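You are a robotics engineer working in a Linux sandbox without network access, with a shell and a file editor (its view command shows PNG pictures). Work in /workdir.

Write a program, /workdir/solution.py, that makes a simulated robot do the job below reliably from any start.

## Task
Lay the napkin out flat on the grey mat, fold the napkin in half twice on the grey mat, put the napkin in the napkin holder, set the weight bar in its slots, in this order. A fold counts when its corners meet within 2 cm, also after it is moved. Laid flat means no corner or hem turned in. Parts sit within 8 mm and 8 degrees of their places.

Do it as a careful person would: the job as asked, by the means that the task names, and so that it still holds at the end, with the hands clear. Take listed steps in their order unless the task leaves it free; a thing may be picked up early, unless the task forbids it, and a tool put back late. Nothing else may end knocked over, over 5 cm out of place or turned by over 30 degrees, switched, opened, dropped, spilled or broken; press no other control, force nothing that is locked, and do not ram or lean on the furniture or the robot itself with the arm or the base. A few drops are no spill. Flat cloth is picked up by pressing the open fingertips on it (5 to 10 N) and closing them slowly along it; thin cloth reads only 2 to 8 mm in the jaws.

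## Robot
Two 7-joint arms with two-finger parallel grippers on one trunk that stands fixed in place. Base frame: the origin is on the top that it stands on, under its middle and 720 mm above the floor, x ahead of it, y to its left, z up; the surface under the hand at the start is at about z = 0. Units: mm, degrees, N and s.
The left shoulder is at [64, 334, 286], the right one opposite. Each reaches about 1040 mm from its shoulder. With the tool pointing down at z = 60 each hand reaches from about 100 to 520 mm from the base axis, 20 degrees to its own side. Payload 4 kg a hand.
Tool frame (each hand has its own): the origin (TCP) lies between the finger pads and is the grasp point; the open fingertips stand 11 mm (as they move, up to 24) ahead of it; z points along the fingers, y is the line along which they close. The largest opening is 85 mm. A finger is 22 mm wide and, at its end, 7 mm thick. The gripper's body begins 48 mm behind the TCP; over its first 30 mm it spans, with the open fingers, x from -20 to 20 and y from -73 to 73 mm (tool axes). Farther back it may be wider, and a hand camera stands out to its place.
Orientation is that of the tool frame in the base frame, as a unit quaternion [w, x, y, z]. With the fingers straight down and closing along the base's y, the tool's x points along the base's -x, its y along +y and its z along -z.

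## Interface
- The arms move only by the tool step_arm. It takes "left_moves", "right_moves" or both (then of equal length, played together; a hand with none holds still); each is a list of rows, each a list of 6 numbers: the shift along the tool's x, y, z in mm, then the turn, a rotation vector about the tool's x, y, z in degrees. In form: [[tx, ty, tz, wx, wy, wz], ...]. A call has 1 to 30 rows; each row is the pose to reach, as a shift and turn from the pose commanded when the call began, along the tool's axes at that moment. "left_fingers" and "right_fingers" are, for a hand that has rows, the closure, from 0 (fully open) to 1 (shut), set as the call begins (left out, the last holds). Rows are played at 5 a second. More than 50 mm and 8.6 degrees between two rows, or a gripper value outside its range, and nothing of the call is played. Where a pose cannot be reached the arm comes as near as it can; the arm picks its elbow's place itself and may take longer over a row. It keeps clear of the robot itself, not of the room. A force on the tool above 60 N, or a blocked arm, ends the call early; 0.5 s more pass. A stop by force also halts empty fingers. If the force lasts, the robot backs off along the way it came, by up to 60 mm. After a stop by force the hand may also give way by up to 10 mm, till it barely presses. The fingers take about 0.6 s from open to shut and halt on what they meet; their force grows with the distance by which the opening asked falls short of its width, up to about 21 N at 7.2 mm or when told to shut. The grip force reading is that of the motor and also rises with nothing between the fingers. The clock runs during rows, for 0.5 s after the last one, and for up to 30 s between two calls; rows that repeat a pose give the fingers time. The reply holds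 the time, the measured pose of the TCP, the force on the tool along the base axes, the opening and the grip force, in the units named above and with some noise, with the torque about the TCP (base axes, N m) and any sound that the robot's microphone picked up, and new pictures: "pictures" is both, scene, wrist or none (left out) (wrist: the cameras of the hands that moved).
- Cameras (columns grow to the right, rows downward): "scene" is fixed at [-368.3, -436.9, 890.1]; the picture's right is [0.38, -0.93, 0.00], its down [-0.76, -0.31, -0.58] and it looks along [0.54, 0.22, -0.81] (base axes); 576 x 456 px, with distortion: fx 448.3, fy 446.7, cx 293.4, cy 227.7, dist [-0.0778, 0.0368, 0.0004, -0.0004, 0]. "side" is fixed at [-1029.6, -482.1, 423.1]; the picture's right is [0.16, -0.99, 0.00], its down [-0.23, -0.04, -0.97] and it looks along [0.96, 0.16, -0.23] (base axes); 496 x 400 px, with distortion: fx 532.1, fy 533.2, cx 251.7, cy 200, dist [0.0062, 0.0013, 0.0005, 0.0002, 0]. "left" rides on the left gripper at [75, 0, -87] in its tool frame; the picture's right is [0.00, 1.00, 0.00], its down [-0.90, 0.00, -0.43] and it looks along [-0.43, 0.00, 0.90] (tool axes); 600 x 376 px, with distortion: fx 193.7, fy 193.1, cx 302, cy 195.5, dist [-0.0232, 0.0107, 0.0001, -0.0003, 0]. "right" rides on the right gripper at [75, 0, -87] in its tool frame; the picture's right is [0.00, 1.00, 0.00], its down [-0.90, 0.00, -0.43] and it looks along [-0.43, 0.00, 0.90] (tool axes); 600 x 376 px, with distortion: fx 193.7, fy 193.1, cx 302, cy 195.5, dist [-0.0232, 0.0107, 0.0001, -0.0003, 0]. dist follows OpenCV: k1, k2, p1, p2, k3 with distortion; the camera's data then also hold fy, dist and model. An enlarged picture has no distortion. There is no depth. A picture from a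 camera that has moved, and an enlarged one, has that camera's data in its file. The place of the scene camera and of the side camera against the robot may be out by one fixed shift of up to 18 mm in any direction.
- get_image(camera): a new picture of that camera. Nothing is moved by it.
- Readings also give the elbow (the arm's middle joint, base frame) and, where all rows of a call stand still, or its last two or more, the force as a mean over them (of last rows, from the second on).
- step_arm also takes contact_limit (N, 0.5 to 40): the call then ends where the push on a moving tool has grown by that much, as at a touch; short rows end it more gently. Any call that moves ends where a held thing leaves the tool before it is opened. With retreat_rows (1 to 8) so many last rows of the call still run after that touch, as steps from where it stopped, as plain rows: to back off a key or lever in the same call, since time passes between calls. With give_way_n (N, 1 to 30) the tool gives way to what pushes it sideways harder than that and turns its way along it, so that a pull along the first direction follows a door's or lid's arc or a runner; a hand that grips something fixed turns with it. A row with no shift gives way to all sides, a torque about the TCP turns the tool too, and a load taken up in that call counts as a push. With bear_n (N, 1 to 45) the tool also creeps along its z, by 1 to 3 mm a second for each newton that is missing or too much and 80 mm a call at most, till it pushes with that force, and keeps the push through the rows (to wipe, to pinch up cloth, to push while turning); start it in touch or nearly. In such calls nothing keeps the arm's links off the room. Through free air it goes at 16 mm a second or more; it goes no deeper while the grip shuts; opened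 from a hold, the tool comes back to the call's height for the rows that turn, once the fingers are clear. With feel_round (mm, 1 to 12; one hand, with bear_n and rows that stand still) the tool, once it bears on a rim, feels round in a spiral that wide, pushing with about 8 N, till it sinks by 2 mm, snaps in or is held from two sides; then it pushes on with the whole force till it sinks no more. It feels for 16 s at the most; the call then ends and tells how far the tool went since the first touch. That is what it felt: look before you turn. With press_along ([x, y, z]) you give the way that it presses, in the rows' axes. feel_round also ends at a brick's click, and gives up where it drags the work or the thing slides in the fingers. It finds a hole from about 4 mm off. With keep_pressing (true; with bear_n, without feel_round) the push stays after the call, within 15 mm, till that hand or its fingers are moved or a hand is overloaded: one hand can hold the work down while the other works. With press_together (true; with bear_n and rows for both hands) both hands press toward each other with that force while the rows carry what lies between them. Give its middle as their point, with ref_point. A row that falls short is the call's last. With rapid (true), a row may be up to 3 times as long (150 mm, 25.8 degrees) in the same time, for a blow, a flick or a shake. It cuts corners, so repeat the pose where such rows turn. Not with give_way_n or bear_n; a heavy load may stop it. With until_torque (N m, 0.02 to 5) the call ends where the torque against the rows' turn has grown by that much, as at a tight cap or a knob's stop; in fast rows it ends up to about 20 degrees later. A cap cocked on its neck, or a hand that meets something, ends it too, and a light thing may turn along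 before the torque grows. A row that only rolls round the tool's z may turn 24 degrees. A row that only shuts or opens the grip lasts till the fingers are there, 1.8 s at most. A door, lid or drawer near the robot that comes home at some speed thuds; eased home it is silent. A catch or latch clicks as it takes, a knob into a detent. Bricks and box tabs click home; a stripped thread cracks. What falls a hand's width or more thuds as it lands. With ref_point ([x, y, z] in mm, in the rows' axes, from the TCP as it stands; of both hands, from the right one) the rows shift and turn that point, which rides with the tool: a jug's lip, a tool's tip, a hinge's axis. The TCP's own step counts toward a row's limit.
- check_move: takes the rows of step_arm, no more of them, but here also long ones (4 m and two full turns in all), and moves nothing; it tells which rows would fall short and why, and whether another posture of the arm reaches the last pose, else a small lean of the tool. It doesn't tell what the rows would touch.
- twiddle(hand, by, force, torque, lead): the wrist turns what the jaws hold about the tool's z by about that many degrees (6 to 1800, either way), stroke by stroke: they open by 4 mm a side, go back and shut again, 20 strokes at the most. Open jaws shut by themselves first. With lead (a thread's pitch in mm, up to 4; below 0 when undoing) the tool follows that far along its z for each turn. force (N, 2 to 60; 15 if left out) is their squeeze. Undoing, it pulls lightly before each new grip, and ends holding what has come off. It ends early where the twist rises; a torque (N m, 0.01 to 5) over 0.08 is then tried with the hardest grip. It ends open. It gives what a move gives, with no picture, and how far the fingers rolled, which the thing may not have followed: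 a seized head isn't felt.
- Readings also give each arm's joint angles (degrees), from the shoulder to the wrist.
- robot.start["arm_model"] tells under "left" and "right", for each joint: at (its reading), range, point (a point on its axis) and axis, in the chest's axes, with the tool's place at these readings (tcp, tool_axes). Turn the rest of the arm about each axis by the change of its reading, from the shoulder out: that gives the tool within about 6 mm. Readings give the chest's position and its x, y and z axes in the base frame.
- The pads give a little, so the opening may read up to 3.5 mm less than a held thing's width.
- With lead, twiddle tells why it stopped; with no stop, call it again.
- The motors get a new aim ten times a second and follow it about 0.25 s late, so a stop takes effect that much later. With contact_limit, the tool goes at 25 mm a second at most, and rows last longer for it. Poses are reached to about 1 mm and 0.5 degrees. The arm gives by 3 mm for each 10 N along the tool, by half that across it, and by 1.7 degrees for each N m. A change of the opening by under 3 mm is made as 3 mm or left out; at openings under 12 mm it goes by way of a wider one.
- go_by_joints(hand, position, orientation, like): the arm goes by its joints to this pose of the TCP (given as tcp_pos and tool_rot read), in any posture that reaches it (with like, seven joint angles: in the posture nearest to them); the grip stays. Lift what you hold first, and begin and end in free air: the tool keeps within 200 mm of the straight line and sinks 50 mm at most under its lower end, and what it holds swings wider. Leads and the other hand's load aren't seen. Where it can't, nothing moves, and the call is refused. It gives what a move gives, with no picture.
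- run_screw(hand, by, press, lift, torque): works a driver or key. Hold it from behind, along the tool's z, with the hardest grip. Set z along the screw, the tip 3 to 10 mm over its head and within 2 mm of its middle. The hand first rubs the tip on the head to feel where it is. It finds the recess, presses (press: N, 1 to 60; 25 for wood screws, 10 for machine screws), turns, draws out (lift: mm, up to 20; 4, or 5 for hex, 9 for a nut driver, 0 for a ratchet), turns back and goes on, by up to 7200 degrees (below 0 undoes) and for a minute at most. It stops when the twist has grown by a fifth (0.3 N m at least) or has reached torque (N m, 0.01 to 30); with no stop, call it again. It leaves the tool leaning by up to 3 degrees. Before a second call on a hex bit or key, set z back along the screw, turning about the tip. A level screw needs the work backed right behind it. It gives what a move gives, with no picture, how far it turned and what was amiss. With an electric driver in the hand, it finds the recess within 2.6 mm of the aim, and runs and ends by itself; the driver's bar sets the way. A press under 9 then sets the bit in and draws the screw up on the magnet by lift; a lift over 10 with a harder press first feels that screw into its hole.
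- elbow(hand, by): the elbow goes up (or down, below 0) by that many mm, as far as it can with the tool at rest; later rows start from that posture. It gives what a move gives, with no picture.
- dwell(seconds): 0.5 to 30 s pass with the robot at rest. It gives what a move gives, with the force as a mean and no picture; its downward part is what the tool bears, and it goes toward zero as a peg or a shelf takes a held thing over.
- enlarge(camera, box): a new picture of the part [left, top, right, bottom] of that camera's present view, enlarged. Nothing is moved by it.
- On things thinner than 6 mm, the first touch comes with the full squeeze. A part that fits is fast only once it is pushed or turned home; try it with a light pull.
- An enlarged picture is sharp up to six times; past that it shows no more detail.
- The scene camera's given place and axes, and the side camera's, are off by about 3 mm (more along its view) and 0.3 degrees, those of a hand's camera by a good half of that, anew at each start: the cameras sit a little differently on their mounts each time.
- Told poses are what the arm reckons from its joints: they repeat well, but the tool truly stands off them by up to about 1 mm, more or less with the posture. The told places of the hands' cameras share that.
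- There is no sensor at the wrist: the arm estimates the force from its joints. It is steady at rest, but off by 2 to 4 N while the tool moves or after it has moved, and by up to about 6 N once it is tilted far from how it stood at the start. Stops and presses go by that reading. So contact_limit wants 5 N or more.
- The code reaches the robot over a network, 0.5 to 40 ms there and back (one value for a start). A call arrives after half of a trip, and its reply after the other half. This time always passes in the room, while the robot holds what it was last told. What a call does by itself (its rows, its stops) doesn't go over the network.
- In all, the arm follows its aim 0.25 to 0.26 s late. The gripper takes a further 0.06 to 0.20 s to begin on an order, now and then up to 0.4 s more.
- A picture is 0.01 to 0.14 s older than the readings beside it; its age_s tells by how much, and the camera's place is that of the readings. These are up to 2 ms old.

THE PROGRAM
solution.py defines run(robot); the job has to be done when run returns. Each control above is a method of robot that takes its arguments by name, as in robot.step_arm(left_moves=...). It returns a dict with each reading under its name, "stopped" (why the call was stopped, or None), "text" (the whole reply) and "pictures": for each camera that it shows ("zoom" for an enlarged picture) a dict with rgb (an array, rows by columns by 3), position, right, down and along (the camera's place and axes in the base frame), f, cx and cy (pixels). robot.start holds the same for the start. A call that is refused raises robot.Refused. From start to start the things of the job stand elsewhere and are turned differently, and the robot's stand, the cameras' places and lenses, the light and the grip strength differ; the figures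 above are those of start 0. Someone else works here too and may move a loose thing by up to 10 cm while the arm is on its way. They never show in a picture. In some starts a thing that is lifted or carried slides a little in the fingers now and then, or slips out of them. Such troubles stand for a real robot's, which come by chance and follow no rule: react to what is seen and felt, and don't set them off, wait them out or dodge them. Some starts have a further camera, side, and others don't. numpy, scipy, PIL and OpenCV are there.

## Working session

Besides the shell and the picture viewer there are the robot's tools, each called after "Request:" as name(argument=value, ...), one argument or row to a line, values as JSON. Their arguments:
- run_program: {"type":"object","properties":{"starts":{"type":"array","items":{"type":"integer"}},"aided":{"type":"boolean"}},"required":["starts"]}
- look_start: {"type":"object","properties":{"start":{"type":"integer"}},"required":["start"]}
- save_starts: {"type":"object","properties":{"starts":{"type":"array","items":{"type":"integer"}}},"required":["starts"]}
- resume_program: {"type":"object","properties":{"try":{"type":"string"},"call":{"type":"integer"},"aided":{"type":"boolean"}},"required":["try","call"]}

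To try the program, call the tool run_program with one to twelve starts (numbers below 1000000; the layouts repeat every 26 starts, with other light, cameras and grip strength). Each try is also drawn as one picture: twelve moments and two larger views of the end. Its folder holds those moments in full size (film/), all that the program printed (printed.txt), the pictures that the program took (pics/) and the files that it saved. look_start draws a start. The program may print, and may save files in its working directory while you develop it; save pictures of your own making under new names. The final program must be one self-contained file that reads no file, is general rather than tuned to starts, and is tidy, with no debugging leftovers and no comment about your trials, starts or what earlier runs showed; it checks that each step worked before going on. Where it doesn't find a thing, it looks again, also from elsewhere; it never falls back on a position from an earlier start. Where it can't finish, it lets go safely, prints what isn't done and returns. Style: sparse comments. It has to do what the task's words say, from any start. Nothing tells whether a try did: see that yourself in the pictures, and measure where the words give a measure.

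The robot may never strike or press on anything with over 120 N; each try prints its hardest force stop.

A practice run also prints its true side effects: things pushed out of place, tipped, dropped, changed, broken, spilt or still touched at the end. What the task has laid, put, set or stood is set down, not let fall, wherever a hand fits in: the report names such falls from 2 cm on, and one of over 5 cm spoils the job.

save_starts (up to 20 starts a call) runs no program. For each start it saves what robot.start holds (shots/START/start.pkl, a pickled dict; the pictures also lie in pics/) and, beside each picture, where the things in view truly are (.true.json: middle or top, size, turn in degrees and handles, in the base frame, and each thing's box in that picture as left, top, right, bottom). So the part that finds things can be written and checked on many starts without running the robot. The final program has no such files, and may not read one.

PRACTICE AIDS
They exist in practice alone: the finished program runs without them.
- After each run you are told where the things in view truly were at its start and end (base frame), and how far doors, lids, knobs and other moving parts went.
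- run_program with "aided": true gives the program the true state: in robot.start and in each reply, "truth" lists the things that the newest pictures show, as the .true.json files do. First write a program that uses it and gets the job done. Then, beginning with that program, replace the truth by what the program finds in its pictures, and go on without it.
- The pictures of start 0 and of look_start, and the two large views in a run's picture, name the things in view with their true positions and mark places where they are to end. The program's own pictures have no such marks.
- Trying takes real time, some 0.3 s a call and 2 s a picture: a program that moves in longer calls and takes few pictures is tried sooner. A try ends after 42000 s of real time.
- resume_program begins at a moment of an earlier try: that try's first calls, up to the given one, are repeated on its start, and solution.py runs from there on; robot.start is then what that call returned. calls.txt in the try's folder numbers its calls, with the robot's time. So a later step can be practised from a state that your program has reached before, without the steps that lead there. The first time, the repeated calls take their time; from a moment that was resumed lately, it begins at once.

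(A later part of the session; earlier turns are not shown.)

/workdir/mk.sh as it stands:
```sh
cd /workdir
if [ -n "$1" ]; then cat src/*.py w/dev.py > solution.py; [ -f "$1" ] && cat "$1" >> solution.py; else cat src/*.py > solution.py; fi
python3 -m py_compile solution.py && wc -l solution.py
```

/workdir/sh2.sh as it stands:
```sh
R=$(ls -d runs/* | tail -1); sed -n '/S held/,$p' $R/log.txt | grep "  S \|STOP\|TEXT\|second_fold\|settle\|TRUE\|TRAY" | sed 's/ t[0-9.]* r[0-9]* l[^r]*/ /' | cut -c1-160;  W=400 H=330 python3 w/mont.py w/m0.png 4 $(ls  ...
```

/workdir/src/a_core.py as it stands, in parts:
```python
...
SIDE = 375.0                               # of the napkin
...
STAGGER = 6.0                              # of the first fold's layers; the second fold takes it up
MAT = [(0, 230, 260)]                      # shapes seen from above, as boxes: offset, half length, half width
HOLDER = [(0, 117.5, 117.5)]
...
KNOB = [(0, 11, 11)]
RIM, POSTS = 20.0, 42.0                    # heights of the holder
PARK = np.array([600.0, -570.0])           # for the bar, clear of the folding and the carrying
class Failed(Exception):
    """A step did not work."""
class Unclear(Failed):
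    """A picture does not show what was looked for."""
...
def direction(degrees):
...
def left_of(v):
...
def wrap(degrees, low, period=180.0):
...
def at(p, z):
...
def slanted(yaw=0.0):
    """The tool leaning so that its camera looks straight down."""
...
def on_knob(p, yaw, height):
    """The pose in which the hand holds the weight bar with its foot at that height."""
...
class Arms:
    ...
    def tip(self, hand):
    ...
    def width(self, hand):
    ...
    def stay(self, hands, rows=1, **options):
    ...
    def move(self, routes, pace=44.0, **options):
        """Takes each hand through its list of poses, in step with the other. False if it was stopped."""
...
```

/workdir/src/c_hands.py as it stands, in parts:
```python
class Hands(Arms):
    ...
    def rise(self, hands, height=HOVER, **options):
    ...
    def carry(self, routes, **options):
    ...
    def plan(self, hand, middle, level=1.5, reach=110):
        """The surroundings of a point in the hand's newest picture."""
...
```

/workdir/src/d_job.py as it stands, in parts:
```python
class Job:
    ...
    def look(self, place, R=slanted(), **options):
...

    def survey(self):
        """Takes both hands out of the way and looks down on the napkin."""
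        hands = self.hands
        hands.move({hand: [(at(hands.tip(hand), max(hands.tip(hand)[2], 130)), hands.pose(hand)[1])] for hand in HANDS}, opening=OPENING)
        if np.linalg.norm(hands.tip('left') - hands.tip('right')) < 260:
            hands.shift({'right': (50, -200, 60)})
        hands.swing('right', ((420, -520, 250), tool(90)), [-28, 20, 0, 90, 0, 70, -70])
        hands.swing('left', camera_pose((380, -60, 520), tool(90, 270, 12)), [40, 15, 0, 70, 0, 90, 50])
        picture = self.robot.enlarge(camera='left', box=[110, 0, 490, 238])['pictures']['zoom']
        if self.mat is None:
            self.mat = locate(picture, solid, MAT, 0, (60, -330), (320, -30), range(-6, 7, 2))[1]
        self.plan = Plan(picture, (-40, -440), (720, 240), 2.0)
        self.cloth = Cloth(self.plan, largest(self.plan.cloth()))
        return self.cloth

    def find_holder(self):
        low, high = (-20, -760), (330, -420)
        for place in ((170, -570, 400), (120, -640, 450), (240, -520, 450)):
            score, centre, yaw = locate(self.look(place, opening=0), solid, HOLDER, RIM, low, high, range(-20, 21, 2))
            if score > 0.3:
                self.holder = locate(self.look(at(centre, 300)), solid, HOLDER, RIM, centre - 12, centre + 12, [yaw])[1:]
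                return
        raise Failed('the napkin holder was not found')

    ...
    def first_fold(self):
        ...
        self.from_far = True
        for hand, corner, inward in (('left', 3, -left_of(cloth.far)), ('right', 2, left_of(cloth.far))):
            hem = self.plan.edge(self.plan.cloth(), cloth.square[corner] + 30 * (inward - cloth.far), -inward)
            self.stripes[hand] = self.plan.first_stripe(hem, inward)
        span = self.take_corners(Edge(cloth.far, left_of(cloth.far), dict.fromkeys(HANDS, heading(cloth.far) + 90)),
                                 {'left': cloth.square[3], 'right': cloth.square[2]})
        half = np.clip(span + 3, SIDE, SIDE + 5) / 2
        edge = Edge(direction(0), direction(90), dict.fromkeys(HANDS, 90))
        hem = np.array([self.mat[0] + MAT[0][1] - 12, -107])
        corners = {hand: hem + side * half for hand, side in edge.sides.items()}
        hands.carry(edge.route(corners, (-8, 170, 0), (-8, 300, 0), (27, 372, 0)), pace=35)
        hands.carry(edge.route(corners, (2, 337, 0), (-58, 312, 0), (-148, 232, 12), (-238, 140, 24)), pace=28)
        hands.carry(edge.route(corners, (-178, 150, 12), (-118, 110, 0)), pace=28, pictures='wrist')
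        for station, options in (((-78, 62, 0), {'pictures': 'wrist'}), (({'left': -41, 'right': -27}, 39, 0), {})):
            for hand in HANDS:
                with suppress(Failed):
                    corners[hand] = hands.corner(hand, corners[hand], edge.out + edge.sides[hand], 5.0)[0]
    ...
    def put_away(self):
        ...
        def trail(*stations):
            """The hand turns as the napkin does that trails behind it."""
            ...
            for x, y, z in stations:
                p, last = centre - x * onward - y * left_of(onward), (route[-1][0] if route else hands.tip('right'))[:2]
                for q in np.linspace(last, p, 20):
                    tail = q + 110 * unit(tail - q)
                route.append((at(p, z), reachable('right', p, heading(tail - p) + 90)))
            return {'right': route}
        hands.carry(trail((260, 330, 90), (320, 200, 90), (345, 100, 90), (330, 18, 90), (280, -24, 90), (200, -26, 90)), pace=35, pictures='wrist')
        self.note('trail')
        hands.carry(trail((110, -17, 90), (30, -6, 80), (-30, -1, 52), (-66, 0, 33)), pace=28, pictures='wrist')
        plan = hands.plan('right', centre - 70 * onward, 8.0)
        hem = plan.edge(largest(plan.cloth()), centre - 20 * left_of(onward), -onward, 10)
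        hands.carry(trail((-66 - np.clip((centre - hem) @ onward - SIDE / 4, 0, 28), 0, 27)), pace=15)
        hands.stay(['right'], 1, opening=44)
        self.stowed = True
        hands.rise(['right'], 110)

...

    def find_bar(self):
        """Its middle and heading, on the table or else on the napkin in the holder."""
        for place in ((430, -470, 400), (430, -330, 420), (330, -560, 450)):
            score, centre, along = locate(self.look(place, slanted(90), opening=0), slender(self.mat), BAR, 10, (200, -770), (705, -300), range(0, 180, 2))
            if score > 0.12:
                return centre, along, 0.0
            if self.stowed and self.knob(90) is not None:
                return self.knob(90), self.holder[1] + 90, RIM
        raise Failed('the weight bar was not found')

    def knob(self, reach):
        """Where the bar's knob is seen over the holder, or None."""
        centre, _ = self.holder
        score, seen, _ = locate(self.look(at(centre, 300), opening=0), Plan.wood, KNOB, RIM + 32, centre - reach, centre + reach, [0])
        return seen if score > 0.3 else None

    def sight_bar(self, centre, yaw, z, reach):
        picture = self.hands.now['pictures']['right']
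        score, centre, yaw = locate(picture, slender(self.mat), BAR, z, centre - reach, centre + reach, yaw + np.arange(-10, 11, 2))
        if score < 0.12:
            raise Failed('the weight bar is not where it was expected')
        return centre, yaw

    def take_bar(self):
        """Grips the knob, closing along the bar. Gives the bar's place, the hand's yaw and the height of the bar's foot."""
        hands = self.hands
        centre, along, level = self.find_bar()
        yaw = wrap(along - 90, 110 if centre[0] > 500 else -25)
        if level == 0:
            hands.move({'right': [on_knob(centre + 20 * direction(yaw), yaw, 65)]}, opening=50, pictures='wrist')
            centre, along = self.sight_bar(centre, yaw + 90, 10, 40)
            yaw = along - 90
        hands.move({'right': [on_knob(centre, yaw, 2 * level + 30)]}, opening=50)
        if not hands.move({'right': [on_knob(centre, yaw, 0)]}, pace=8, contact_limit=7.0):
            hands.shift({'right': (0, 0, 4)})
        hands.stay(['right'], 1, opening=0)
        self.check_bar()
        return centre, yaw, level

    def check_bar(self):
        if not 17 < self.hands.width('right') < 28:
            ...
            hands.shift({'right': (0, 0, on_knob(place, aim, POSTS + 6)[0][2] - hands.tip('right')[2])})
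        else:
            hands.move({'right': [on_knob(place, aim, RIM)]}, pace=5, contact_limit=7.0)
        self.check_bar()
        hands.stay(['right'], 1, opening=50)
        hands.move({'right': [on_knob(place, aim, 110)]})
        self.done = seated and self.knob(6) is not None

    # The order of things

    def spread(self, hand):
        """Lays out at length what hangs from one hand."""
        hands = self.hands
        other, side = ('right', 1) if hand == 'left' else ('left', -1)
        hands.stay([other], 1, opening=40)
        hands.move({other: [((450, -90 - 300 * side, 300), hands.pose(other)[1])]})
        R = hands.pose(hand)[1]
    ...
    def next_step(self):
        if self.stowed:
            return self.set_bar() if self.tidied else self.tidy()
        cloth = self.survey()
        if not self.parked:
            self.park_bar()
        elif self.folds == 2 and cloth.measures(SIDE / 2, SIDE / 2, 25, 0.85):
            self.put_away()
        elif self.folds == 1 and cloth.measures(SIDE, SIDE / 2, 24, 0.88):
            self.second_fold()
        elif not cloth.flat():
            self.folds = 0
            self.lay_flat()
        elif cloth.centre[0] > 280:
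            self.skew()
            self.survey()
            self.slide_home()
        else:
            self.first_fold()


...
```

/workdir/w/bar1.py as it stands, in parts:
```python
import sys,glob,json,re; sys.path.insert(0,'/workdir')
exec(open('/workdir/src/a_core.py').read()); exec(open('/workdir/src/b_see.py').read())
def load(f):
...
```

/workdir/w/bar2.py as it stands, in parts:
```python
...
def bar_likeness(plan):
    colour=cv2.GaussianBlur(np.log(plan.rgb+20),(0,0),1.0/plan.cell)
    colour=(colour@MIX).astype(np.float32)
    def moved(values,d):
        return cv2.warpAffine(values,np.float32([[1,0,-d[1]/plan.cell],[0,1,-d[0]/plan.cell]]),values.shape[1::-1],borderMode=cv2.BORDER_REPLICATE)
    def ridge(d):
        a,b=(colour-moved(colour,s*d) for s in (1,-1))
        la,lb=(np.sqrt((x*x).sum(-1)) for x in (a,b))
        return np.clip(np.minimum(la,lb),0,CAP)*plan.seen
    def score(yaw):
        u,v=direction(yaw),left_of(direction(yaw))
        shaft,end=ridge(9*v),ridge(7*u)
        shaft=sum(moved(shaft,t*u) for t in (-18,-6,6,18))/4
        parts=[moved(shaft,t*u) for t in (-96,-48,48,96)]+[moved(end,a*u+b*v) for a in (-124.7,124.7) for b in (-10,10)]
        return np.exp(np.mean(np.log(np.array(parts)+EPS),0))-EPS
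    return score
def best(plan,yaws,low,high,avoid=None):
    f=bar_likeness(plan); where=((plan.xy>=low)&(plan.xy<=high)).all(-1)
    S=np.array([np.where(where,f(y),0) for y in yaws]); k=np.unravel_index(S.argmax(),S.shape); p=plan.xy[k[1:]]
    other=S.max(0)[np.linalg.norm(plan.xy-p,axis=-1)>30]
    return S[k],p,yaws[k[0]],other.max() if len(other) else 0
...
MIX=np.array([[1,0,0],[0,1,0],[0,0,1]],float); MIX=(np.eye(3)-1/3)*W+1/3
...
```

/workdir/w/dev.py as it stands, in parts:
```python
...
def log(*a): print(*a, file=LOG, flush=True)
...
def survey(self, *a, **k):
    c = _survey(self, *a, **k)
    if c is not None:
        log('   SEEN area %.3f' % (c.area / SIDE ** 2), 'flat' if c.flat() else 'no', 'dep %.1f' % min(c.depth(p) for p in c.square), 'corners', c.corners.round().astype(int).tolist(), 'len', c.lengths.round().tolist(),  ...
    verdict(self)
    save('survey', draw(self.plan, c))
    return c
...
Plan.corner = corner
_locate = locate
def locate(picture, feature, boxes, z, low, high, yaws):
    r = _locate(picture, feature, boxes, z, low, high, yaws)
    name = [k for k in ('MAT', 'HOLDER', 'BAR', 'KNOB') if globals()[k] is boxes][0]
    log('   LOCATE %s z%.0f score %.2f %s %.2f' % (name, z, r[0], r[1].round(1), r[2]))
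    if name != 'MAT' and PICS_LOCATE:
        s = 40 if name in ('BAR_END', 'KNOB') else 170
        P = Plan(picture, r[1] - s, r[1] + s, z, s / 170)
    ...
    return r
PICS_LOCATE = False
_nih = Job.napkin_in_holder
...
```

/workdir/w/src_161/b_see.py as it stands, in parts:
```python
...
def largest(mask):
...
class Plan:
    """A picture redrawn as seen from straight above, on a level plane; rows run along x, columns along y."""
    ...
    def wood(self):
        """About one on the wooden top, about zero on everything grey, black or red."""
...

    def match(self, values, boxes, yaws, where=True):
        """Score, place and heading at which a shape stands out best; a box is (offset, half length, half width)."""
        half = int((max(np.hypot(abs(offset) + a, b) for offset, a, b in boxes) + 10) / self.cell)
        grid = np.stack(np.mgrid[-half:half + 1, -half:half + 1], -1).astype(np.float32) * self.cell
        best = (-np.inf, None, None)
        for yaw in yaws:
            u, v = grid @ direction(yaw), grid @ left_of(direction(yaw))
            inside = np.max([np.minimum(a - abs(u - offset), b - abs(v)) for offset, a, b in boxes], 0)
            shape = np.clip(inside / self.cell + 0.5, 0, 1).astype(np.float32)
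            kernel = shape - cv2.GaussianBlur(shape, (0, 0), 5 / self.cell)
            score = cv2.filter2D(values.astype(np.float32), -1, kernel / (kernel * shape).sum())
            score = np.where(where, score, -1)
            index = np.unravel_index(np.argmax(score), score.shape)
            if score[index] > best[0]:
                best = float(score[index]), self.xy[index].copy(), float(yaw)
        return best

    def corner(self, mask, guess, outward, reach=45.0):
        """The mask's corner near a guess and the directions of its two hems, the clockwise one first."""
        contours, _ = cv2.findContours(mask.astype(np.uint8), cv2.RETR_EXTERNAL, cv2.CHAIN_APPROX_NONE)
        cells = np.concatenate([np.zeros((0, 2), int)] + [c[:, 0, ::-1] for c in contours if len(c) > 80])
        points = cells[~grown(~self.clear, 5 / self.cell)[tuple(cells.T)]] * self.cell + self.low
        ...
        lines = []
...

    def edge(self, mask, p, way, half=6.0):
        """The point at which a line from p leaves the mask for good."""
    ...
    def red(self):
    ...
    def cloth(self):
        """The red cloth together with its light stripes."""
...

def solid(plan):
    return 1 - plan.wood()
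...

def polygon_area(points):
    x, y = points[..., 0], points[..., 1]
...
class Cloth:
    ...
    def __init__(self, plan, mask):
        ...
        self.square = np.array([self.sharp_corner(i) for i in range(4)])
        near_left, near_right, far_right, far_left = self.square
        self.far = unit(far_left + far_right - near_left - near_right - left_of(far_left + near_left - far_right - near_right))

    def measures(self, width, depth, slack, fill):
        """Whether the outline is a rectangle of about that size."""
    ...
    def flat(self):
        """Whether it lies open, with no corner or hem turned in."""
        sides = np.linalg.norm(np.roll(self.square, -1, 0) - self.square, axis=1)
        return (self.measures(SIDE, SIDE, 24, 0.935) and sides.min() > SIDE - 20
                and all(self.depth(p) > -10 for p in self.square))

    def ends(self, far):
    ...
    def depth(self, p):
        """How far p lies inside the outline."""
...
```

```bash
cd /workdir && python3 - <<'E'
s=open('w/bar2.py').read()
s=s.replace("    colour=(colour@MIX)","    light=(plan.rgb[...,1]>0.45*np.percentile(plan.rgb[plan.seen][:,1],75))&plan.seen&~plan.red()\n    colour=(colour@MIX)")
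s=s.replace("CAP)*plan.seen","CAP)*light").replace("Pool(8)","Pool(2)").replace("<=high)).all(-1)\n","<=high)).all(-1)\n")
open('w/bar2.py','w').write(s)
E
python3 w/bar2.py 0.3 0.01 3
```

```text
52 0.296 [ 300 -520] 69 o0.222  |  52 0.211 [ 232 -566] 90 o0.202
53 0.298 [ 272 -632] 90 o0.210  |  53 0.300 [ 602 -572] 90 o0.222
54 0.300 [ 270 -566] 96 o0.213  |  54 0.300 [ 596 -572] 90 o0.253
55 0.289 [ 296 -530] 99 o0.220  |  55 0.300 [ 612 -574] 81 o0.226
56 0.299 [ 280 -644] 78 o0.216  |  56 0.237 [ 226 -568] 90 o0.221
57 0.283 [ 294 -474] 102 o0.217  |  57 0.297 [ 602 -574] 90 o0.227
58 0.300 [ 296 -496] 87 o0.220  |  58 0.300 [ 598 -572] 90 o0.229
59 0.297 [ 274 -456] 102 o0.222  |  59 0.247 [ 122 -568] 72 o0.220
60 0.297 [ 274 -478] 90 o0.213  |  60 0.290 [ 604 -570] 90 o0.203
61 0.289 [ 278 -536] 90 o0.218  |  61 0.299 [ 606 -572] 93 o0.213
62 0.268 [ 278 -662] 78 o0.194  |  62 0.300 [ 604 -568] 90 o0.236
63 0.286 [ 298 -576] 102 o0.212  |  63 0.295 [ 606 -576] 78 o0.227
```

```bash
cd /workdir && sed -i 's/axis=-1)>30\]/axis=-1)>130]/' w/bar2.py && for a in "0.45 0.0001 3" "0.3 0.0001 1.5"; do echo $a; python3 w/bar2.py $a | awk '{print}' | sed 's/\[[^]]*\] [0-9]* //g' | paste - - - ; done
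```

```text
0.45 0.0001 3
52 0.432 o0.248  |  52 0.293 o0.231	53 0.437 o0.232  |  53 0.444 o0.302	54 0.444 o0.248  |  54 0.447 o0.356
55 0.401 o0.275  |  55 0.443 o0.274	56 0.438 o0.245  |  56 0.294 o0.292	57 0.366 o0.246  |  57 0.402 o0.274
58 0.448 o0.249  |  58 0.450 o0.275	59 0.406 o0.252  |  59 0.328 o0.290	60 0.429 o0.246  |  60 0.418 o0.249
61 0.405 o0.271  |  61 0.430 o0.266	62 0.338 o0.219  |  62 0.414 o0.328	63 0.379 o0.239  |  63 0.417 o0.277
0.3 0.0001 1.5
52 0.288 o0.206  |  52 0.196 o0.187	53 0.297 o0.175  |  53 0.284 o0.211	54 0.293 o0.184  |  54 0.291 o0.249
55 0.276 o0.194  |  55 0.287 o0.206	56 0.290 o0.204  |  56 0.213 o0.199	57 0.267 o0.162  |  57 0.260 o0.185
58 0.300 o0.189  |  58 0.300 o0.201	59 0.291 o0.177  |  59 0.229 o0.196	60 0.297 o0.197  |  60 0.275 o0.186
61 0.278 o0.182  |  61 0.281 o0.186	62 0.238 o0.160  |  62 0.257 o0.229	63 0.254 o0.163  |  63 0.267 o0.187
```

```bash
cd /workdir && python3 - <<'E'
s=open('w/bar2.py').read()
s=s.replace("la,lb=(np.sqrt((x*x).sum(-1)) for x in (a,b))","la,lb,lc=(np.sqrt(np.einsum('ijk,ijk->ij',x,x)) for x in (a,b,a-b))").replace("np.minimum(la,lb),0","(la+lb-lc)/2,0")
open('w/bar2.py','w').write(s)
E
for a in "0.3 0.005 3" ; do echo $a; python3 w/bar2.py $a | paste - - ; done
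```

```text
0.3 0.005 3
52 0.292 [ 300 -520] 69 o0.079  |  52 0.116 [  66 -584] 99 o0.090	53 0.293 [ 270 -630] 90 o0.102  |  53 0.291 [ 600 -572] 90 o0.080
54 0.262 [ 270 -566] 96 o0.127  |  54 0.295 [ 598 -572] 90 o0.076	55 0.279 [ 296 -530] 99 o0.089  |  55 0.297 [ 612 -574] 81 o0.080
56 0.297 [ 280 -644] 78 o0.101  |  56 0.103 [  92 -586] 81 o0.095	57 0.275 [ 296 -474] 102 o0.121  |  57 0.275 [ 604 -574] 90 o0.092
58 0.300 [ 296 -496] 87 o0.100  |  58 0.300 [ 598 -572] 90 o0.076	59 0.293 [ 276 -456] 102 o0.117  |  59 0.176 [ 114 -592] 72 o0.112
60 0.297 [ 274 -478] 90 o0.079  |  60 0.282 [ 604 -572] 93 o0.074	61 0.274 [ 276 -534] 90 o0.127  |  61 0.293 [ 604 -572] 93 o0.082
62 0.203 [ 278 -658] 81 o0.073  |  62 0.277 [ 604 -568] 90 o0.081	63 0.266 [ 298 -576] 102 o0.094  |  63 0.286 [ 606 -576] 78 o0.090
```

```bash
cd /workdir && python3 - <<'E'
p='src/b_see.py'; s=open(p).read()
a=s.index('    def match(self'); b=s.index('    def corner(self, mask')
s=s[:a]+'''    def moved(self, values, by):
        shift = np.float32([[1, 0, by[1] / self.cell], [0, 1, by[0] / self.cell]])
        return cv2.warpAffine(values, shift, values.shape[1::-1], borderMode=cv2.BORDER_REPLICATE)

'''+s[b:]
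a=s.index('def solid(plan)'); b=s.index('def polygon_area')
s=s[:a]+'''class Box:
    """A rectangle that stands out by being wooden, or by not being so."""

    def __init__(self, length, width, wooden=False):
        self.half, self.wooden = np.array([length, width]) / 2, wooden
        self.size = np.linalg.norm(self.half)

    def scores(self, plan, yaws):
        values = (plan.wood() if self.wooden else 1 - plan.wood()).astype(np.float32)
        half = int((self.size + 10) / plan.cell)
        grid = np.stack(np.mgrid[-half:half + 1, -half:half + 1], -1) * plan.cell
        for yaw in yaws:
            inside = (self.half - np.abs(grid @ np.array([direction(yaw), direction(yaw + 90)]).T)).min(-1)
            shape = np.clip(inside / plan.cell + 0.5, 0, 1).astype(np.float32)
            kernel = shape - cv2.GaussianBlur(shape, (0, 0), 5 / plan.cell)
            yield cv2.filter2D(values, -1, kernel / (kernel * shape).sum())


class Bar:
    """A light shaft with a crosspiece at each end; each part differs in colour from both of its flanks."""
    size = 128.0

    def scores(self, plan, yaws):
        light = (plan.rgb[..., 1] > 0.45 * np.percentile(plan.rgb[plan.seen][:, 1], 75)) & plan.seen & ~plan.red()
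        colour = cv2.GaussianBlur(np.log(plan.rgb + 20), (0, 0), 1.2 / plan.cell)
        colour = 3 * colour - 2 * colour.mean(-1, keepdims=True)

        def line(flank):
            a, b = (colour - plan.moved(colour, side * flank) for side in (1, -1))
            a, b, between = (np.sqrt(np.einsum('ijk,ijk->ij', c, c)) for c in (a, b, a - b))
            return np.tanh(1.5 * np.maximum(a + b - between, 0)) * light
        for yaw in yaws:
            u, v = direction(yaw), direction(yaw + 90)
            shaft, cross = line((5 + 2 * plan.cell) * v), line((3.3 + 2 * plan.cell) * u)
            shaft = sum(plan.moved(shaft, t * u) for t in (-18, -6, 6, 18)) / 4
            parts = [plan.moved(shaft, t * u) for t in (-96, -48, 48, 96)]
            parts += [plan.moved(cross, end * 124.7 * u + arm * 10 * v) for end in (1, -1) for arm in (1, -1)]
            yield np.exp(np.log(np.array(parts) + 0.02).mean(0))


MAT, HOLDER, KNOB, BAR = Box(460, 520), Box(235, 235), Box(22, 22, wooden=True), Bar()


def locate(picture, shape, z, low, high, yaws):
    """Score, place and heading of a shape whose middle lies between two points; found roughly and then finely."""
    scores = []
    for cell in (2.0, 0.8):
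        plan = Plan(picture, np.subtract(low, shape.size + 20), np.add(high, shape.size + 20), z, cell)
        where = ((plan.xy >= low) & (plan.xy <= high)).all(-1)
        table = np.array([score[where] for score in shape.scores(plan, yaws)])
        turn, index = np.unravel_index(np.argmax(table), table.shape)
        scores.append(float(table[turn, index]))
        place, yaw = plan.xy[where][index], float(yaws[turn])
        low, high, yaws = place - 5, place + 5, yaw + np.arange(-2, 2.1, 0.25)
    return scores[0], place, yaw


'''+s[b:]
open(p,'w').write(s)
p='src/a_core.py'; s=open(p).read()
a=s.index('MAT = [('); b=s.index('RIM, POSTS')
s=s[:a]+s[b:]
open(p,'w').write(s)
E
cat > w/bar3.py <<'E'
exec(open('/workdir/w/bar1.py').read().split("if __name__")[0])
import time
T={52:(299,-519,68),53:(267,-630,90),54:(273,-563,97),55:(293,-529,98),56:(283,-641,79),57:(296,-474,103),58:(298,-495,86),59:(271,-450,101),60:(275,-477,89),61:(274,-534,91),62:(275,-670,80),63:(298,-572,103)}
END={53:(100,-583,90),54:(99,-578,90),55:(99,-581,90),57:(99,-531,90),61:(101,-582,90),62:(100,-578,90),63:(100,-581,90),52:(94,-583,93),56:(106,-580,83),59:(123,-586,75)}
f=lambda r,t:'%.2f %s %.1f'%(r[0],(r[1]-t[:2]).round(1),wrap(r[2]-t[2],-90))
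for s,t in T.items():
    fs=sorted(glob.glob('runs/162_start%d/pics/*_right.json'%s)); ps=[np.array(json.load(open(x))['position']) for x in fs]
    t=np.array(t,float); out=[]
    r=locate(load(fs[1]),BAR,10,(200,-770),(705,-300),np.arange(0,180,3.)); out.append('far '+f(r,t))
    r=locate(load(fs[2]),BAR,10,t[:2]-40,t[:2]+40,t[2]+np.arange(-10,11,2.)); out.append('near '+f(r,t))
    k=[i for i,p in enumerate(ps) if 255<p[0]<300 and 155<p[2]<170]
    if k:
        c=ps[k[0]][:2]+[30,0]; r=locate(load(fs[k[0]]),BAR,24,c-14,c+14,90+np.arange(-14,15,2.)); out.append('hand '+f(r,np.r_[c,90]))
    if s in END:
        t=np.array(END[s],float); k=[i for i,p in enumerate(ps) if np.linalg.norm(p-[100,t[1],300])<20][-1]
        r=locate(load(fs[k]),BAR,30,t[:2]-60,t[:2]+60,90+np.arange(-40,41,2.)); out.append('end '+f(r,t))
    print(s,' | '.join(out))
E
time python3 w/bar3.py
```

```text
52 far 0.91 [ 0.8 -2. ] -0.2 | near 0.90 [ 0.6 -4.2] 0.8 | hand 0.80 [-6.2 -7.4] 0.0 | end 0.55 [ 0.6 -0.6] 0.0
53 far 0.94 [ 2. -1.] 0.0 | near 0.97 [ 0.2 -2.2] 0.0 | hand 0.56 [-5.4  1.8] -0.8 | end 0.75 [-0.6 -0.2] 0.5
54 far 0.79 [-2.4 -2.4] -0.2 | near 0.86 [-2.2  1.8] -0.5 | hand 0.71 [-5.8  1.8] 0.0 | end 0.72 [-2.6  0.6] 0.5
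55 far 0.81 [ 2.8 -1.2] -0.2 | near 0.94 [ 0.6 -1. ] -0.2 | hand 0.64 [-5.   0.6] 0.8 | end 0.68 [ 0.2 -1. ] 1.0
56 far 0.93 [-2.4 -2.4] 0.2 | near 0.96 [-3.4  0.6] 0.2 | hand 0.40 [-11.    8.2] 10.0 | end 0.49 [3.8 0.2] 0.8
57 far 0.76 [-0.2 -1. ] -0.5 | near 0.86 [-1.  -1.4] -0.8 | hand 0.63 [-4.6 -1. ] 0.2 | end 0.58 [ 7.  -2.2] -4.5
58 far 0.97 [-1.4 -0.4] 0.5 | near 0.87 [ 0.6 -3.4] 0.5
59 far 0.86 [ 3.6 -5.4] 0.8 | near 0.89 [-1.  -2.2] 0.8 | hand 0.35 [-7.4 -6.2] 11.2 | end 0.61 [9.  2.6] 1.2
60 far 0.90 [-1.2 -0.4] -0.2 | near 0.95 [ 1.  -0.6] -0.2
61 far 0.78 [ 3. -1.] 0.0 | near 0.90 [ 1.  -2.2] 0.0 | hand 0.62 [-5.4 -1.4] 0.5 | end 0.68 [ 0.2 -0.2] 0.5
62 far 0.58 [ 0.4 11. ] -0.8 | near 0.89 [0.6 0.6] -0.5 | hand 0.63 [-4.2 -0.6] 0.0 | end 0.59 [-0.6 -1.4] 0.0
63 far 0.75 [-0.2 -4.2] 0.2 | near 0.89 [-3. -1.] 0.0 | hand 0.65 [-4.2 -0.2] 0.5 | end 0.54 [-4.2 -0.2] 0.0
real	0m31.811s
user	0m36.054s
sys	0m3.244s
```

```bash
cd /workdir && cat > w/bar4.py <<'E'
exec(open('/workdir/w/bar1.py').read().split("if __name__")[0])
END={57:(99,-531,90),63:(100,-581,90),52:(94,-583,93),59:(123,-586,75)}
tiles=[]
for s,t in END.items():
    fs=sorted(glob.glob('runs/162_start%d/pics/*_right.json'%s)); ps=[np.array(json.load(open(x))['position']) for x in fs]
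    t=np.array(t,float); k=[i for i,p in enumerate(ps) if np.linalg.norm(p-[100,t[1],300])<20][-1]
    P=Plan(load(fs[k]),t[:2]-[70,150],t[:2]+[70,150],30,0.5); tiles.append(np.clip(P.rgb,0,255).astype(np.uint8)[::-1,::-1,::-1])
cv2.imwrite('w/m0.png',np.vstack([np.hstack(tiles[:2]),np.hstack(tiles[2:])]))
E
python3 w/bar4.py
```

```text
(no output)
```

View /workdir/w/m0.png

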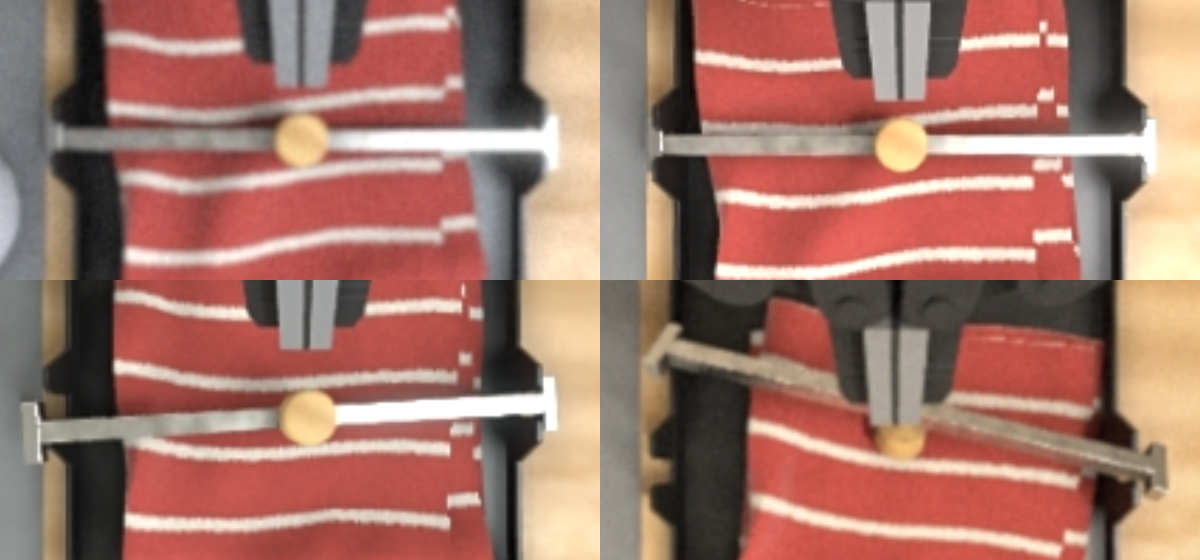

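```bash
cd /workdir && for d in runs/162_start* runs/161_start*; do grep -B1 "TRUE folds 1" $d/log.txt | python3 -c "
import sys,re,json,numpy as np
L=sys.stdin.read().split('\n')
for a,b in zip(L,L[1:]):
    if 'SEEN' in a and 'TRUE' in b:
        c=np.array(json.loads(b[b.rindex('[['):])); q=np.array(json.loads(a[a.index('square')+7:]),float)
        print('$d'[5:],re.search(r'area (\S+)',a)[1],re.search(r'len (\[.*?\])',a)[1],'sq',np.linalg.norm(np.roll(q,-1,0)-q,axis=1).round(),'R',(c[2]-c[1])[:2],'L',(c[3]-c[0])[:2])
"; done; grep "SHEAR\|first_fold\|TRUE" runs/162_start54/log.txt | sed 's/F\[[^]]*\] //g; s/ r[0-9]* l/ l/' | cut -c1-170 | sed -n '6,22p'
```

```text
162_start52 0.494 [378.0, 179.0, 368.0, 180.0] sq [383. 178. 378. 182.] R [5 4] L [7 0]
162_start53 0.497 [374.0, 185.0, 363.0, 185.0] sq [384. 183. 384. 183.] R [7 6] L [4 5]
162_start54 0.477 [375.0, 172.0, 360.0, 184.0] sq [387. 165. 377. 183.] R [44 -8] L [-13   2]
162_start55 0.509 [377.0, 184.0, 371.0, 185.0] sq [383. 182. 391. 189.] R [14  9] L [4 7]
162_start56 0.493 [372.0, 184.0, 359.0, 183.0] sq [382. 181. 381. 181.] R [5 7] L [0 6]
162_start57 0.499 [374.0, 182.0, 366.0, 186.0] sq [381. 180. 386. 189.] R [8 6] L [4 5]
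162_start58 0.498 [377.0, 180.0, 363.0, 183.0] sq [383. 180. 378. 182.] R [8 5] L [7 4]
162_start59 0.508 [375.0, 187.0, 363.0, 188.0] sq [385. 183. 387. 185.] R [10  6] L [5 2]
162_start60 0.503 [371.0, 185.0, 363.0, 186.0] sq [384. 183. 380. 185.] R [6 3] L [9 1]
162_start61 0.506 [378.0, 185.0, 363.0, 186.0] sq [386. 182. 382. 184.] R [9 5] L [6 6]
162_start62 0.498 [374.0, 184.0, 360.0, 185.0] sq [383. 183. 382. 186.] R [10  7] L [4 6]
162_start63 0.499 [372.0, 184.0, 368.0, 179.0] sq [381. 181. 377. 183.] R [8 5] L [8 0]
161_start1 0.496 [375.0, 185.0, 368.0, 186.0] sq [386. 184. 383. 184.] R [4 4] L [3 3]
161_start11 0.495 [372.0, 184.0, 359.0, 183.0] sq [383. 183. 379. 180.] R [8 4] L [5 0]
   SHEAR -7.0 sides [371, 368, 376, 371]
   TRUE folds 0 open 0.97 top 6.0 mid [346.0, -91.0, 1.0] d03 371 d12 368 spread 530.3 [[160,99,1],[154,-272,1],[522,-275,1],[531,101,3]]
   TRUE folds 0 open 0.99 top 7.0 mid [235.0, -100.0, 1.0] d03 373 d12 369 spread 529.9 [[52,93,1],[39,-275,1],[408,-286,1],[425,88,3]]
   SHEAR -7.0 sides [368, 369, 374, 373]
  P take_corners first_fold left 1.86 2.00 7.0 1.6
  P take_corners first_fold right 1.70 2.00 7.2 2.1
first_fold:11    t150.1 l[428,75,373] w1.6 r[430,-291,372] w1.6 | [[456,75,29],[457,-297,30],[430,-297,372],[428,73,372]] 0.13 387.0
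first_fold:15    t153.8 l[165,74,139] w1.6 r[164,-290,141] w1.6 | [[407,73,12],[357,-285,1],[165,-296,140],[165,72,139]] 0.66 155.0
first_fold:6     t155.5 l[284,75,110] w1.6 r[285,-290,109] w1.6 | [[408,73,12],[357,-285,1],[286,-296,109],[284,73,109]] 0.5 124.0
first_fold:4     t156.9 l[332,79,62] w1.6 r[304,-287,62] w1.6 | [[408,73,12],[357,-285,1],[305,-293,62],[332,77,61]] 0.5 77.0
first_fold:3     t158.1 l[368,80,39] w1.6 r[355,-286,39] w1.6 | [[411,75,12],[356,-284,1],[355,-292,39],[368,78,38]] 0.48 54.0
first_fold:1     t159.2 l[367,79,39] w49.9 r[355,-286,39] w50.4 | [[414,76,7],[356,-284,1],[399,-292,1],[399,79,3]] 0.5 17.0
first_fold:1     t159.9 l[386,77,50] w49.9 r[359,-283,50] w50.4 | [[414,76,7],[356,-284,1],[399,-292,1],[399,79,3]] 0.5 17.0
first_fold:1     t161.4 l[386,77,50] w0.0 r[359,-283,50] w0.0 | [[414,76,7],[356,-284,1],[399,-292,1],[399,79,3]] 0.5 17.0
   TRUE folds 1 open 0.5 top 17.0 mid [317.0, -111.0, 2.0] d03 13 d12 45 spread 371.0 [[414,77,3],[356,-284,1],[400,-292,1],[401,79,2]]
   TRUE folds 2 open 0.28 top 30.0 mid [325.0, -10.0, 4.0] d03 12 d12 36 spread 43.5 [[420,66,1],[448,49,4],[420,72,3],[408,66,2]]
   TRUE folds 2 open 0.29 top 28.0 mid [87.0, -576.0, 7.0] d03 12 d12 41 spread 55.1 [[188,-652,5],[158,-688,5],[184,-656,7],[185,-640,6]]
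```

```bash
cd /workdir && python3 - <<'E'
p='src/b_see.py'; s=open(p).read()
s=s.replace("plan.rgb[..., 1] > 0.45 * np","plan.rgb[..., 1] > 0.33 * np")
s=s.replace('''        near_left, near_right, far_right, far_left = self.square
        self.far =''','''        self.sides = np.linalg.norm(np.roll(self.square, -1, 0) - self.square, axis=1)
        near_left, near_right, far_right, far_left = self.square
        self.far =''')
s=s.replace('''        sides = np.linalg.norm(np.roll(self.square, -1, 0) - self.square, axis=1)
        return (self.measures(SIDE, SIDE, 24, 0.935) and sides.min() > SIDE - 20
                and all(self.depth(p) > -10 for p in self.square))
''','''        return (self.measures(SIDE, SIDE, 24, 0.935) and self.sides.min() > SIDE - 20
                and all(self.depth(p) > -10 for p in self.square))

    def strip(self):
        return self.measures(SIDE, SIDE / 2, 24, 0.88) and np.all(np.abs(self.sides[1::2] - 184) < 11)

    def packet(self):
        return self.measures(SIDE / 2, SIDE / 2, 25, 0.85)
''')
open(p,'w').write(s)

p='src/d_job.py'; s=open(p).read()
s=s.replace('''    def survey(self):
        """Takes both hands out of the way and looks down on the napkin."""
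        hands = self.hands
''','''    def clear_hands(self):
        """Raises both hands and takes the right one aside, into a posture from which it turns either way."""
        hands = self.hands
''')
s=s.replace('''[-28, 20, 0, 90, 0, 70, -70])
''','''[-28, 20, 0, 90, 0, 70, -70])

    def survey(self):
        """Looks down on the napkin."""
        hands = self.hands
        self.clear_hands()
''')
s=s.replace("locate(picture, solid, MAT, 0, (60, -330), (320, -30), range(-6, 7, 2))[1]","locate(picture, MAT, 0, (60, -330), (320, -30), range(-6, 7, 2))[1]")
s=s.replace("solid, HOLDER","HOLDER").replace("MAT[0][1]","MAT.half[0]")
s=s.replace("cloth.measures(SIDE / 2, SIDE / 2, 25, 0.85):","cloth.packet():").replace("cloth.measures(SIDE, SIDE / 2, 24, 0.88):","cloth.strip():")
s=s.replace('''        plan = hands.plan('right', centre - 70 * onward, 8.0)
        hem = plan.edge(largest(plan.cloth()), centre - 20 * left_of(onward), -onward, 10)
        hands.carry(trail((-66 - np.clip((centre - hem) @ onward - SIDE / 4, 0, 28), 0, 27)), pace=15)
''','').replace("(-30, -1, 52), (-66, 0, 33)), pace=28, pictures='wrist')","(-30, -1, 52), (-67, 0, 27)), pace=28)")
a=s.index('    def find_bar('); b=s.index('    # The order of things')
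s=s[:a]+'''    def find_bar(self):
        """Its middle, its heading and the height of its foot: on the table, or else on the holder."""
        for place in ((430, -470, 400), (480, -330, 420), (330, -560, 450)):
            score, centre, along = locate(self.look(place, slanted(90), opening=0), BAR, 10, (170, -770), (715, -250), range(0, 180, 3))
            if self.stowed and (score < 0.5 or np.abs(centre - self.holder[0]).max() < 110):
                found = self.bar_on_holder()
                if found is not None:
                    return *found, RIM
            elif score > 0.5:
                return centre, along, 0.0
        raise Unclear('the weight bar was not found')

    def bar_on_holder(self):
        """The place of its knob and the bar's heading, or None."""
        centre, yaw = self.holder
        picture = self.look(at(centre + [45, 0], 300), opening=0)
        score, knob, _ = locate(picture, KNOB, RIM + 32, centre - 85, centre + 85, [0])
        if score < 0.35:
            return None
        return knob, locate(picture, BAR, RIM + 10, knob - 20, knob + 20, yaw + np.arange(45, 136, 3))[2]

    def sight_bar(self, centre, yaw, height, reach):
        """Where the hand's newest picture shows the bar near a place, and the hand's yaw that goes with it."""
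        score, centre, along = locate(self.hands.now['pictures']['right'], BAR, height + 10, centre - reach, centre + reach, yaw + np.arange(76, 105, 2))
        if score < 0.4:
            raise Unclear('the weight bar is not where it was expected')
        return centre, along - 90

    def take_bar(self):
        """Grips the knob, closing along the bar. Gives the bar's place, the hand's yaw and the height of the bar's foot."""
        hands = self.hands
        centre, along, level = self.find_bar()
        yaw = wrap(along - 90, 110 if centre[0] > 500 else -25 if centre[0] > 400 else -90)
        if level == 0:
            hands.move({'right': [on_knob(centre + 20 * direction(yaw), yaw, 65)]}, opening=50, pictures='wrist')
            centre, yaw = self.sight_bar(centre, yaw, 0, 40)
        hands.move({'right': [on_knob(centre, yaw, 2 * level + 30)]}, opening=50)
        if not hands.move({'right': [on_knob(centre, yaw, 0)]}, pace=8, contact_limit=7.0):
            hands.shift({'right': (0, 0, 4)})
        hands.stay(['right'], 1, opening=0, pictures='wrist')
        self.check_bar()
        return centre, yaw, level

    def check_bar(self):
        if not 17 < self.hands.width('right') < 28:
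            raise Failed('the weight bar is not in the fingers')

    def carry_bar(self, *stations, pace=28):
        self.hands.carry({'right': [on_knob(*station) for station in stations]}, pace=pace)
        self.check_bar()

    def lower_bar(self, place, yaw, height):
        """Goes down till the bar meets something; gives the height reached."""
        self.hands.move({'right': [on_knob(place, yaw, height)]}, pace=5, contact_limit=7.0)
        return self.hands.tip('right')[2] - on_knob(place, yaw, 0)[0][2]

    def release_bar(self, place, yaw):
        self.check_bar()
        self.hands.stay(['right'], 1, opening=50)
        self.hands.move({'right': [on_knob(place, yaw, 110)]})

    def shift_bar(self, centre, yaw, level, place, aim):
        """Carries the gripped bar low over the table and lays it down; it is turned where there is room."""
        height, turning = POSTS + 16 if level else 18, np.array([470.0, place[1]])
        turn = [(turning, (yaw + aim) / 2, 18), (turning, aim, 18)] if abs(yaw - aim) > 45 else []
        over = [(centre + [170, 0], yaw, height)] if level else []
        self.carry_bar((centre, yaw, height), *over, *turn, (place, aim, 18))
        self.lower_bar(place, aim, -4)
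        self.release_bar(place, aim)

    def park_bar(self):
        """Moves the bar to where neither the leaning hand nor the trailing napkin meets it."""
        self.shift_bar(*self.take_bar(), PARK, 180)
        self.parked = True

    def set_bar(self):
        """The bar is laid before the holder and gripped afresh there, for it may turn in the fingers on a long way."""
        self.clear_hands()
        self.find_holder()
        slots, aim = self.holder
        across, stage = direction(aim), slots + 200 * direction(aim)
        centre, yaw, level = self.take_bar()
        if level or np.linalg.norm(centre - stage) > 40 or abs(yaw - aim) > 20:
            return self.shift_bar(centre, yaw, level, stage, aim)
        seen, seen_yaw = self.sight_bar(centre, yaw, 0, 8)
        slots, aim = slots + centre - seen, aim + yaw - seen_yaw
        self.carry_bar((centre, yaw, 18), (slots + 160 * across, aim, RIM + 18), (slots + 70 * across, aim, POSTS + 16), (slots, aim, POSTS + 16))
        for aside in (0, 3, -3):
            place = slots + aside * left_of(across)
            self.carry_bar((place, aim, POSTS + 12))
            if self.lower_bar(place, aim, RIM - 6) < RIM + 5:
                self.release_bar(place, aim)
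                return self.check_seat()
            self.hands.rise(['right'], on_knob(place, aim, POSTS + 12)[0][2])
        self.shift_bar(slots, aim, RIM, stage, aim)

    def check_seat(self):
        found, (centre, yaw) = self.bar_on_holder(), self.holder
        if found is None or np.linalg.norm(found[0] - centre) > 8 or abs(found[1] - 90 - yaw) > 7:
            raise Failed('the weight bar is not in its slots')
        self.done = True

'''+s[b:]
open(p,'w').write(s)

p='w/dev.py'; s=open(p).read()
a=s.index('_locate = locate'); b=s.index('PICS_LOCATE = False')
s=s[:a]+'''_locate = locate
def locate(picture, shape, z, low, high, yaws):
    r = _locate(picture, shape, z, low, high, yaws)
    name = [k for k in ('MAT', 'HOLDER', 'BAR', 'KNOB') if globals()[k] is shape][0]
    log('   LOCATE %s z%.0f score %.2f %s %.2f' % (name, z, r[0], r[1].round(1), r[2]))
    return r
'''+s[b:]
s=s.replace("c.lengths.round().tolist(), 'square'","c.lengths.round().tolist(), 'sides', c.sides.round().tolist(), 'square'")
open(p,'w').write(s)
E
sh mk.sh dev; cat > w/bar5.py <<'E'
exec(open('/workdir/w/bar1.py').read().split("if __name__")[0])
for s in (52,56,59,62):
    fs=[f for f in sorted(glob.glob('runs/162_start%d/pics/*_right.json'%s)) if np.linalg.norm(np.array(json.load(open(f))['position'])-[430,-470,400])<12]
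    print(s,[(round(r[0],2),r[1].round(),r[2]) for r in (locate(load(f),BAR,10,(170,-770),(715,-250),range(0,180,3)) for f in (fs[0],fs[-1]))])
for s in range(52,64):
    fs=[f for f in sorted(glob.glob('runs/162_start%d/pics/*_right.json'%s)) if np.linalg.norm(np.array(json.load(open(f))['position'])[[0,2]]-[100,300])<12]
    c=np.array([100,-530 if s==57 else -580]); print(s,[(round(r[0],2),r[1].round().tolist()) for r in (locate(load(f),KNOB,52,c-85,c+85,[0]) for f in (fs[1],fs[-1]))],end=' ')
E
python3 w/bar5.py; sed -i 's/^    if s in END:/    if s in END:/' w/bar3.py; python3 w/bar3.py | sed 's/far.*near/near/'
```

```text
1333 solution.py
52 [(0.91, array([ 300., -521.]), 67.75), (0.23, array([ 438., -304.]), 90.0)]
56 [(0.93, array([ 281., -643.]), 79.25), (0.39, array([ 425., -341.]), 90.5)]
59 [(0.86, array([ 275., -455.]), 101.75), (0.32, array([ 430., -345.]), 90.25)]
62 [(0.63, array([ 276., -658.]), 79.5), (0.78, array([ 604., -567.]), 88.5)]
52 [(0.09, [31.0, -664.0]), (0.43, [95.0, -588.0])] 53 [(0.08, [39.0, -654.0]), (0.48, [100.0, -586.0])] 54 [(0.12, [22.0, -505.0]), (0.48, [98.0, -576.0])] 55 [(0.09, [56.0, -514.0]), (0.46, [101.0, -583.0])] 56 [(0.11, [124.0, -503.0]), (0.36, [100.0, -580.0])] 57 [(0.07, [84.0, -598.0]), (0.47, [99.0, -533.0])] 58 [(0.11, [52.0, -516.0]), (0.12, [122.0, -523.0])] 59 [(0.11, [152.0, -528.0]), (0.46, [109.0, -586.0])] 60 [(0.09, [156.0, -526.0]), (0.09, [26.0, -512.0])] 61 [(0.07, [159.0, -529.0]), (0.52, [102.0, -584.0])] 62 [(0.06, [40.0, -647.0]), (0.49, [101.0, -578.0])] 63 [(0.1, [31.0, -508.0]), (0.48, [98.0, -582.0])] 52 near 0.90 [ 0.6 -4.2] 0.8 | hand 0.80 [-6.2 -7.4] 0.0 | end 0.66 [ 0.6 -1.4] 0.8
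53 near 0.97 [ 0.2 -2.2] 0.0 | hand 0.56 [-5.4  1.8] -0.8 | end 0.75 [-0.6 -0.2] 0.5
54 near 0.86 [-2.2  1.8] -0.5 | hand 0.71 [-5.4  1.8] 0.0 | end 0.72 [-2.6  0.6] 0.5
55 near 0.94 [ 0.6 -1. ] -0.2 | hand 0.66 [-5.   8.6] 0.0 | end 0.70 [-0.2 -0.6] 0.8
56 near 0.96 [-3.4  0.6] 0.2 | hand 0.42 [-11.    8.2] 10.0 | end 0.60 [ 2.2 -3. ] -0.5
57 near 0.86 [-1.  -1.4] -0.8 | hand 0.63 [-5. -1.] 0.2 | end 0.60 [-1.4 -1. ] 0.5
58 near 0.87 [ 0.6 -3.4] 0.5
59 near 0.89 [-1.  -2.2] 0.8 | hand 0.36 [-11.4  13. ] 11.8 | end 0.64 [9.  2.6] 1.0
60 near 0.95 [ 1.  -0.6] -0.2
61 near 0.90 [ 1.  -2.2] 0.0 | hand 0.62 [-5.4 -1.4] 0.5 | end 0.68 [ 0.2 -0.2] 0.5
62 near 0.89 [0.6 0.6] -0.5 | hand 0.63 [-4.2 -0.6] 0.0 | end 0.59 [-0.6 -1.4] 0.0
63 near 0.89 [-3. -1.] 0.0 | hand 0.65 [-4.2 -0.2] 0.5 | end 0.54 [-4.2 -0.2] 0.0
```

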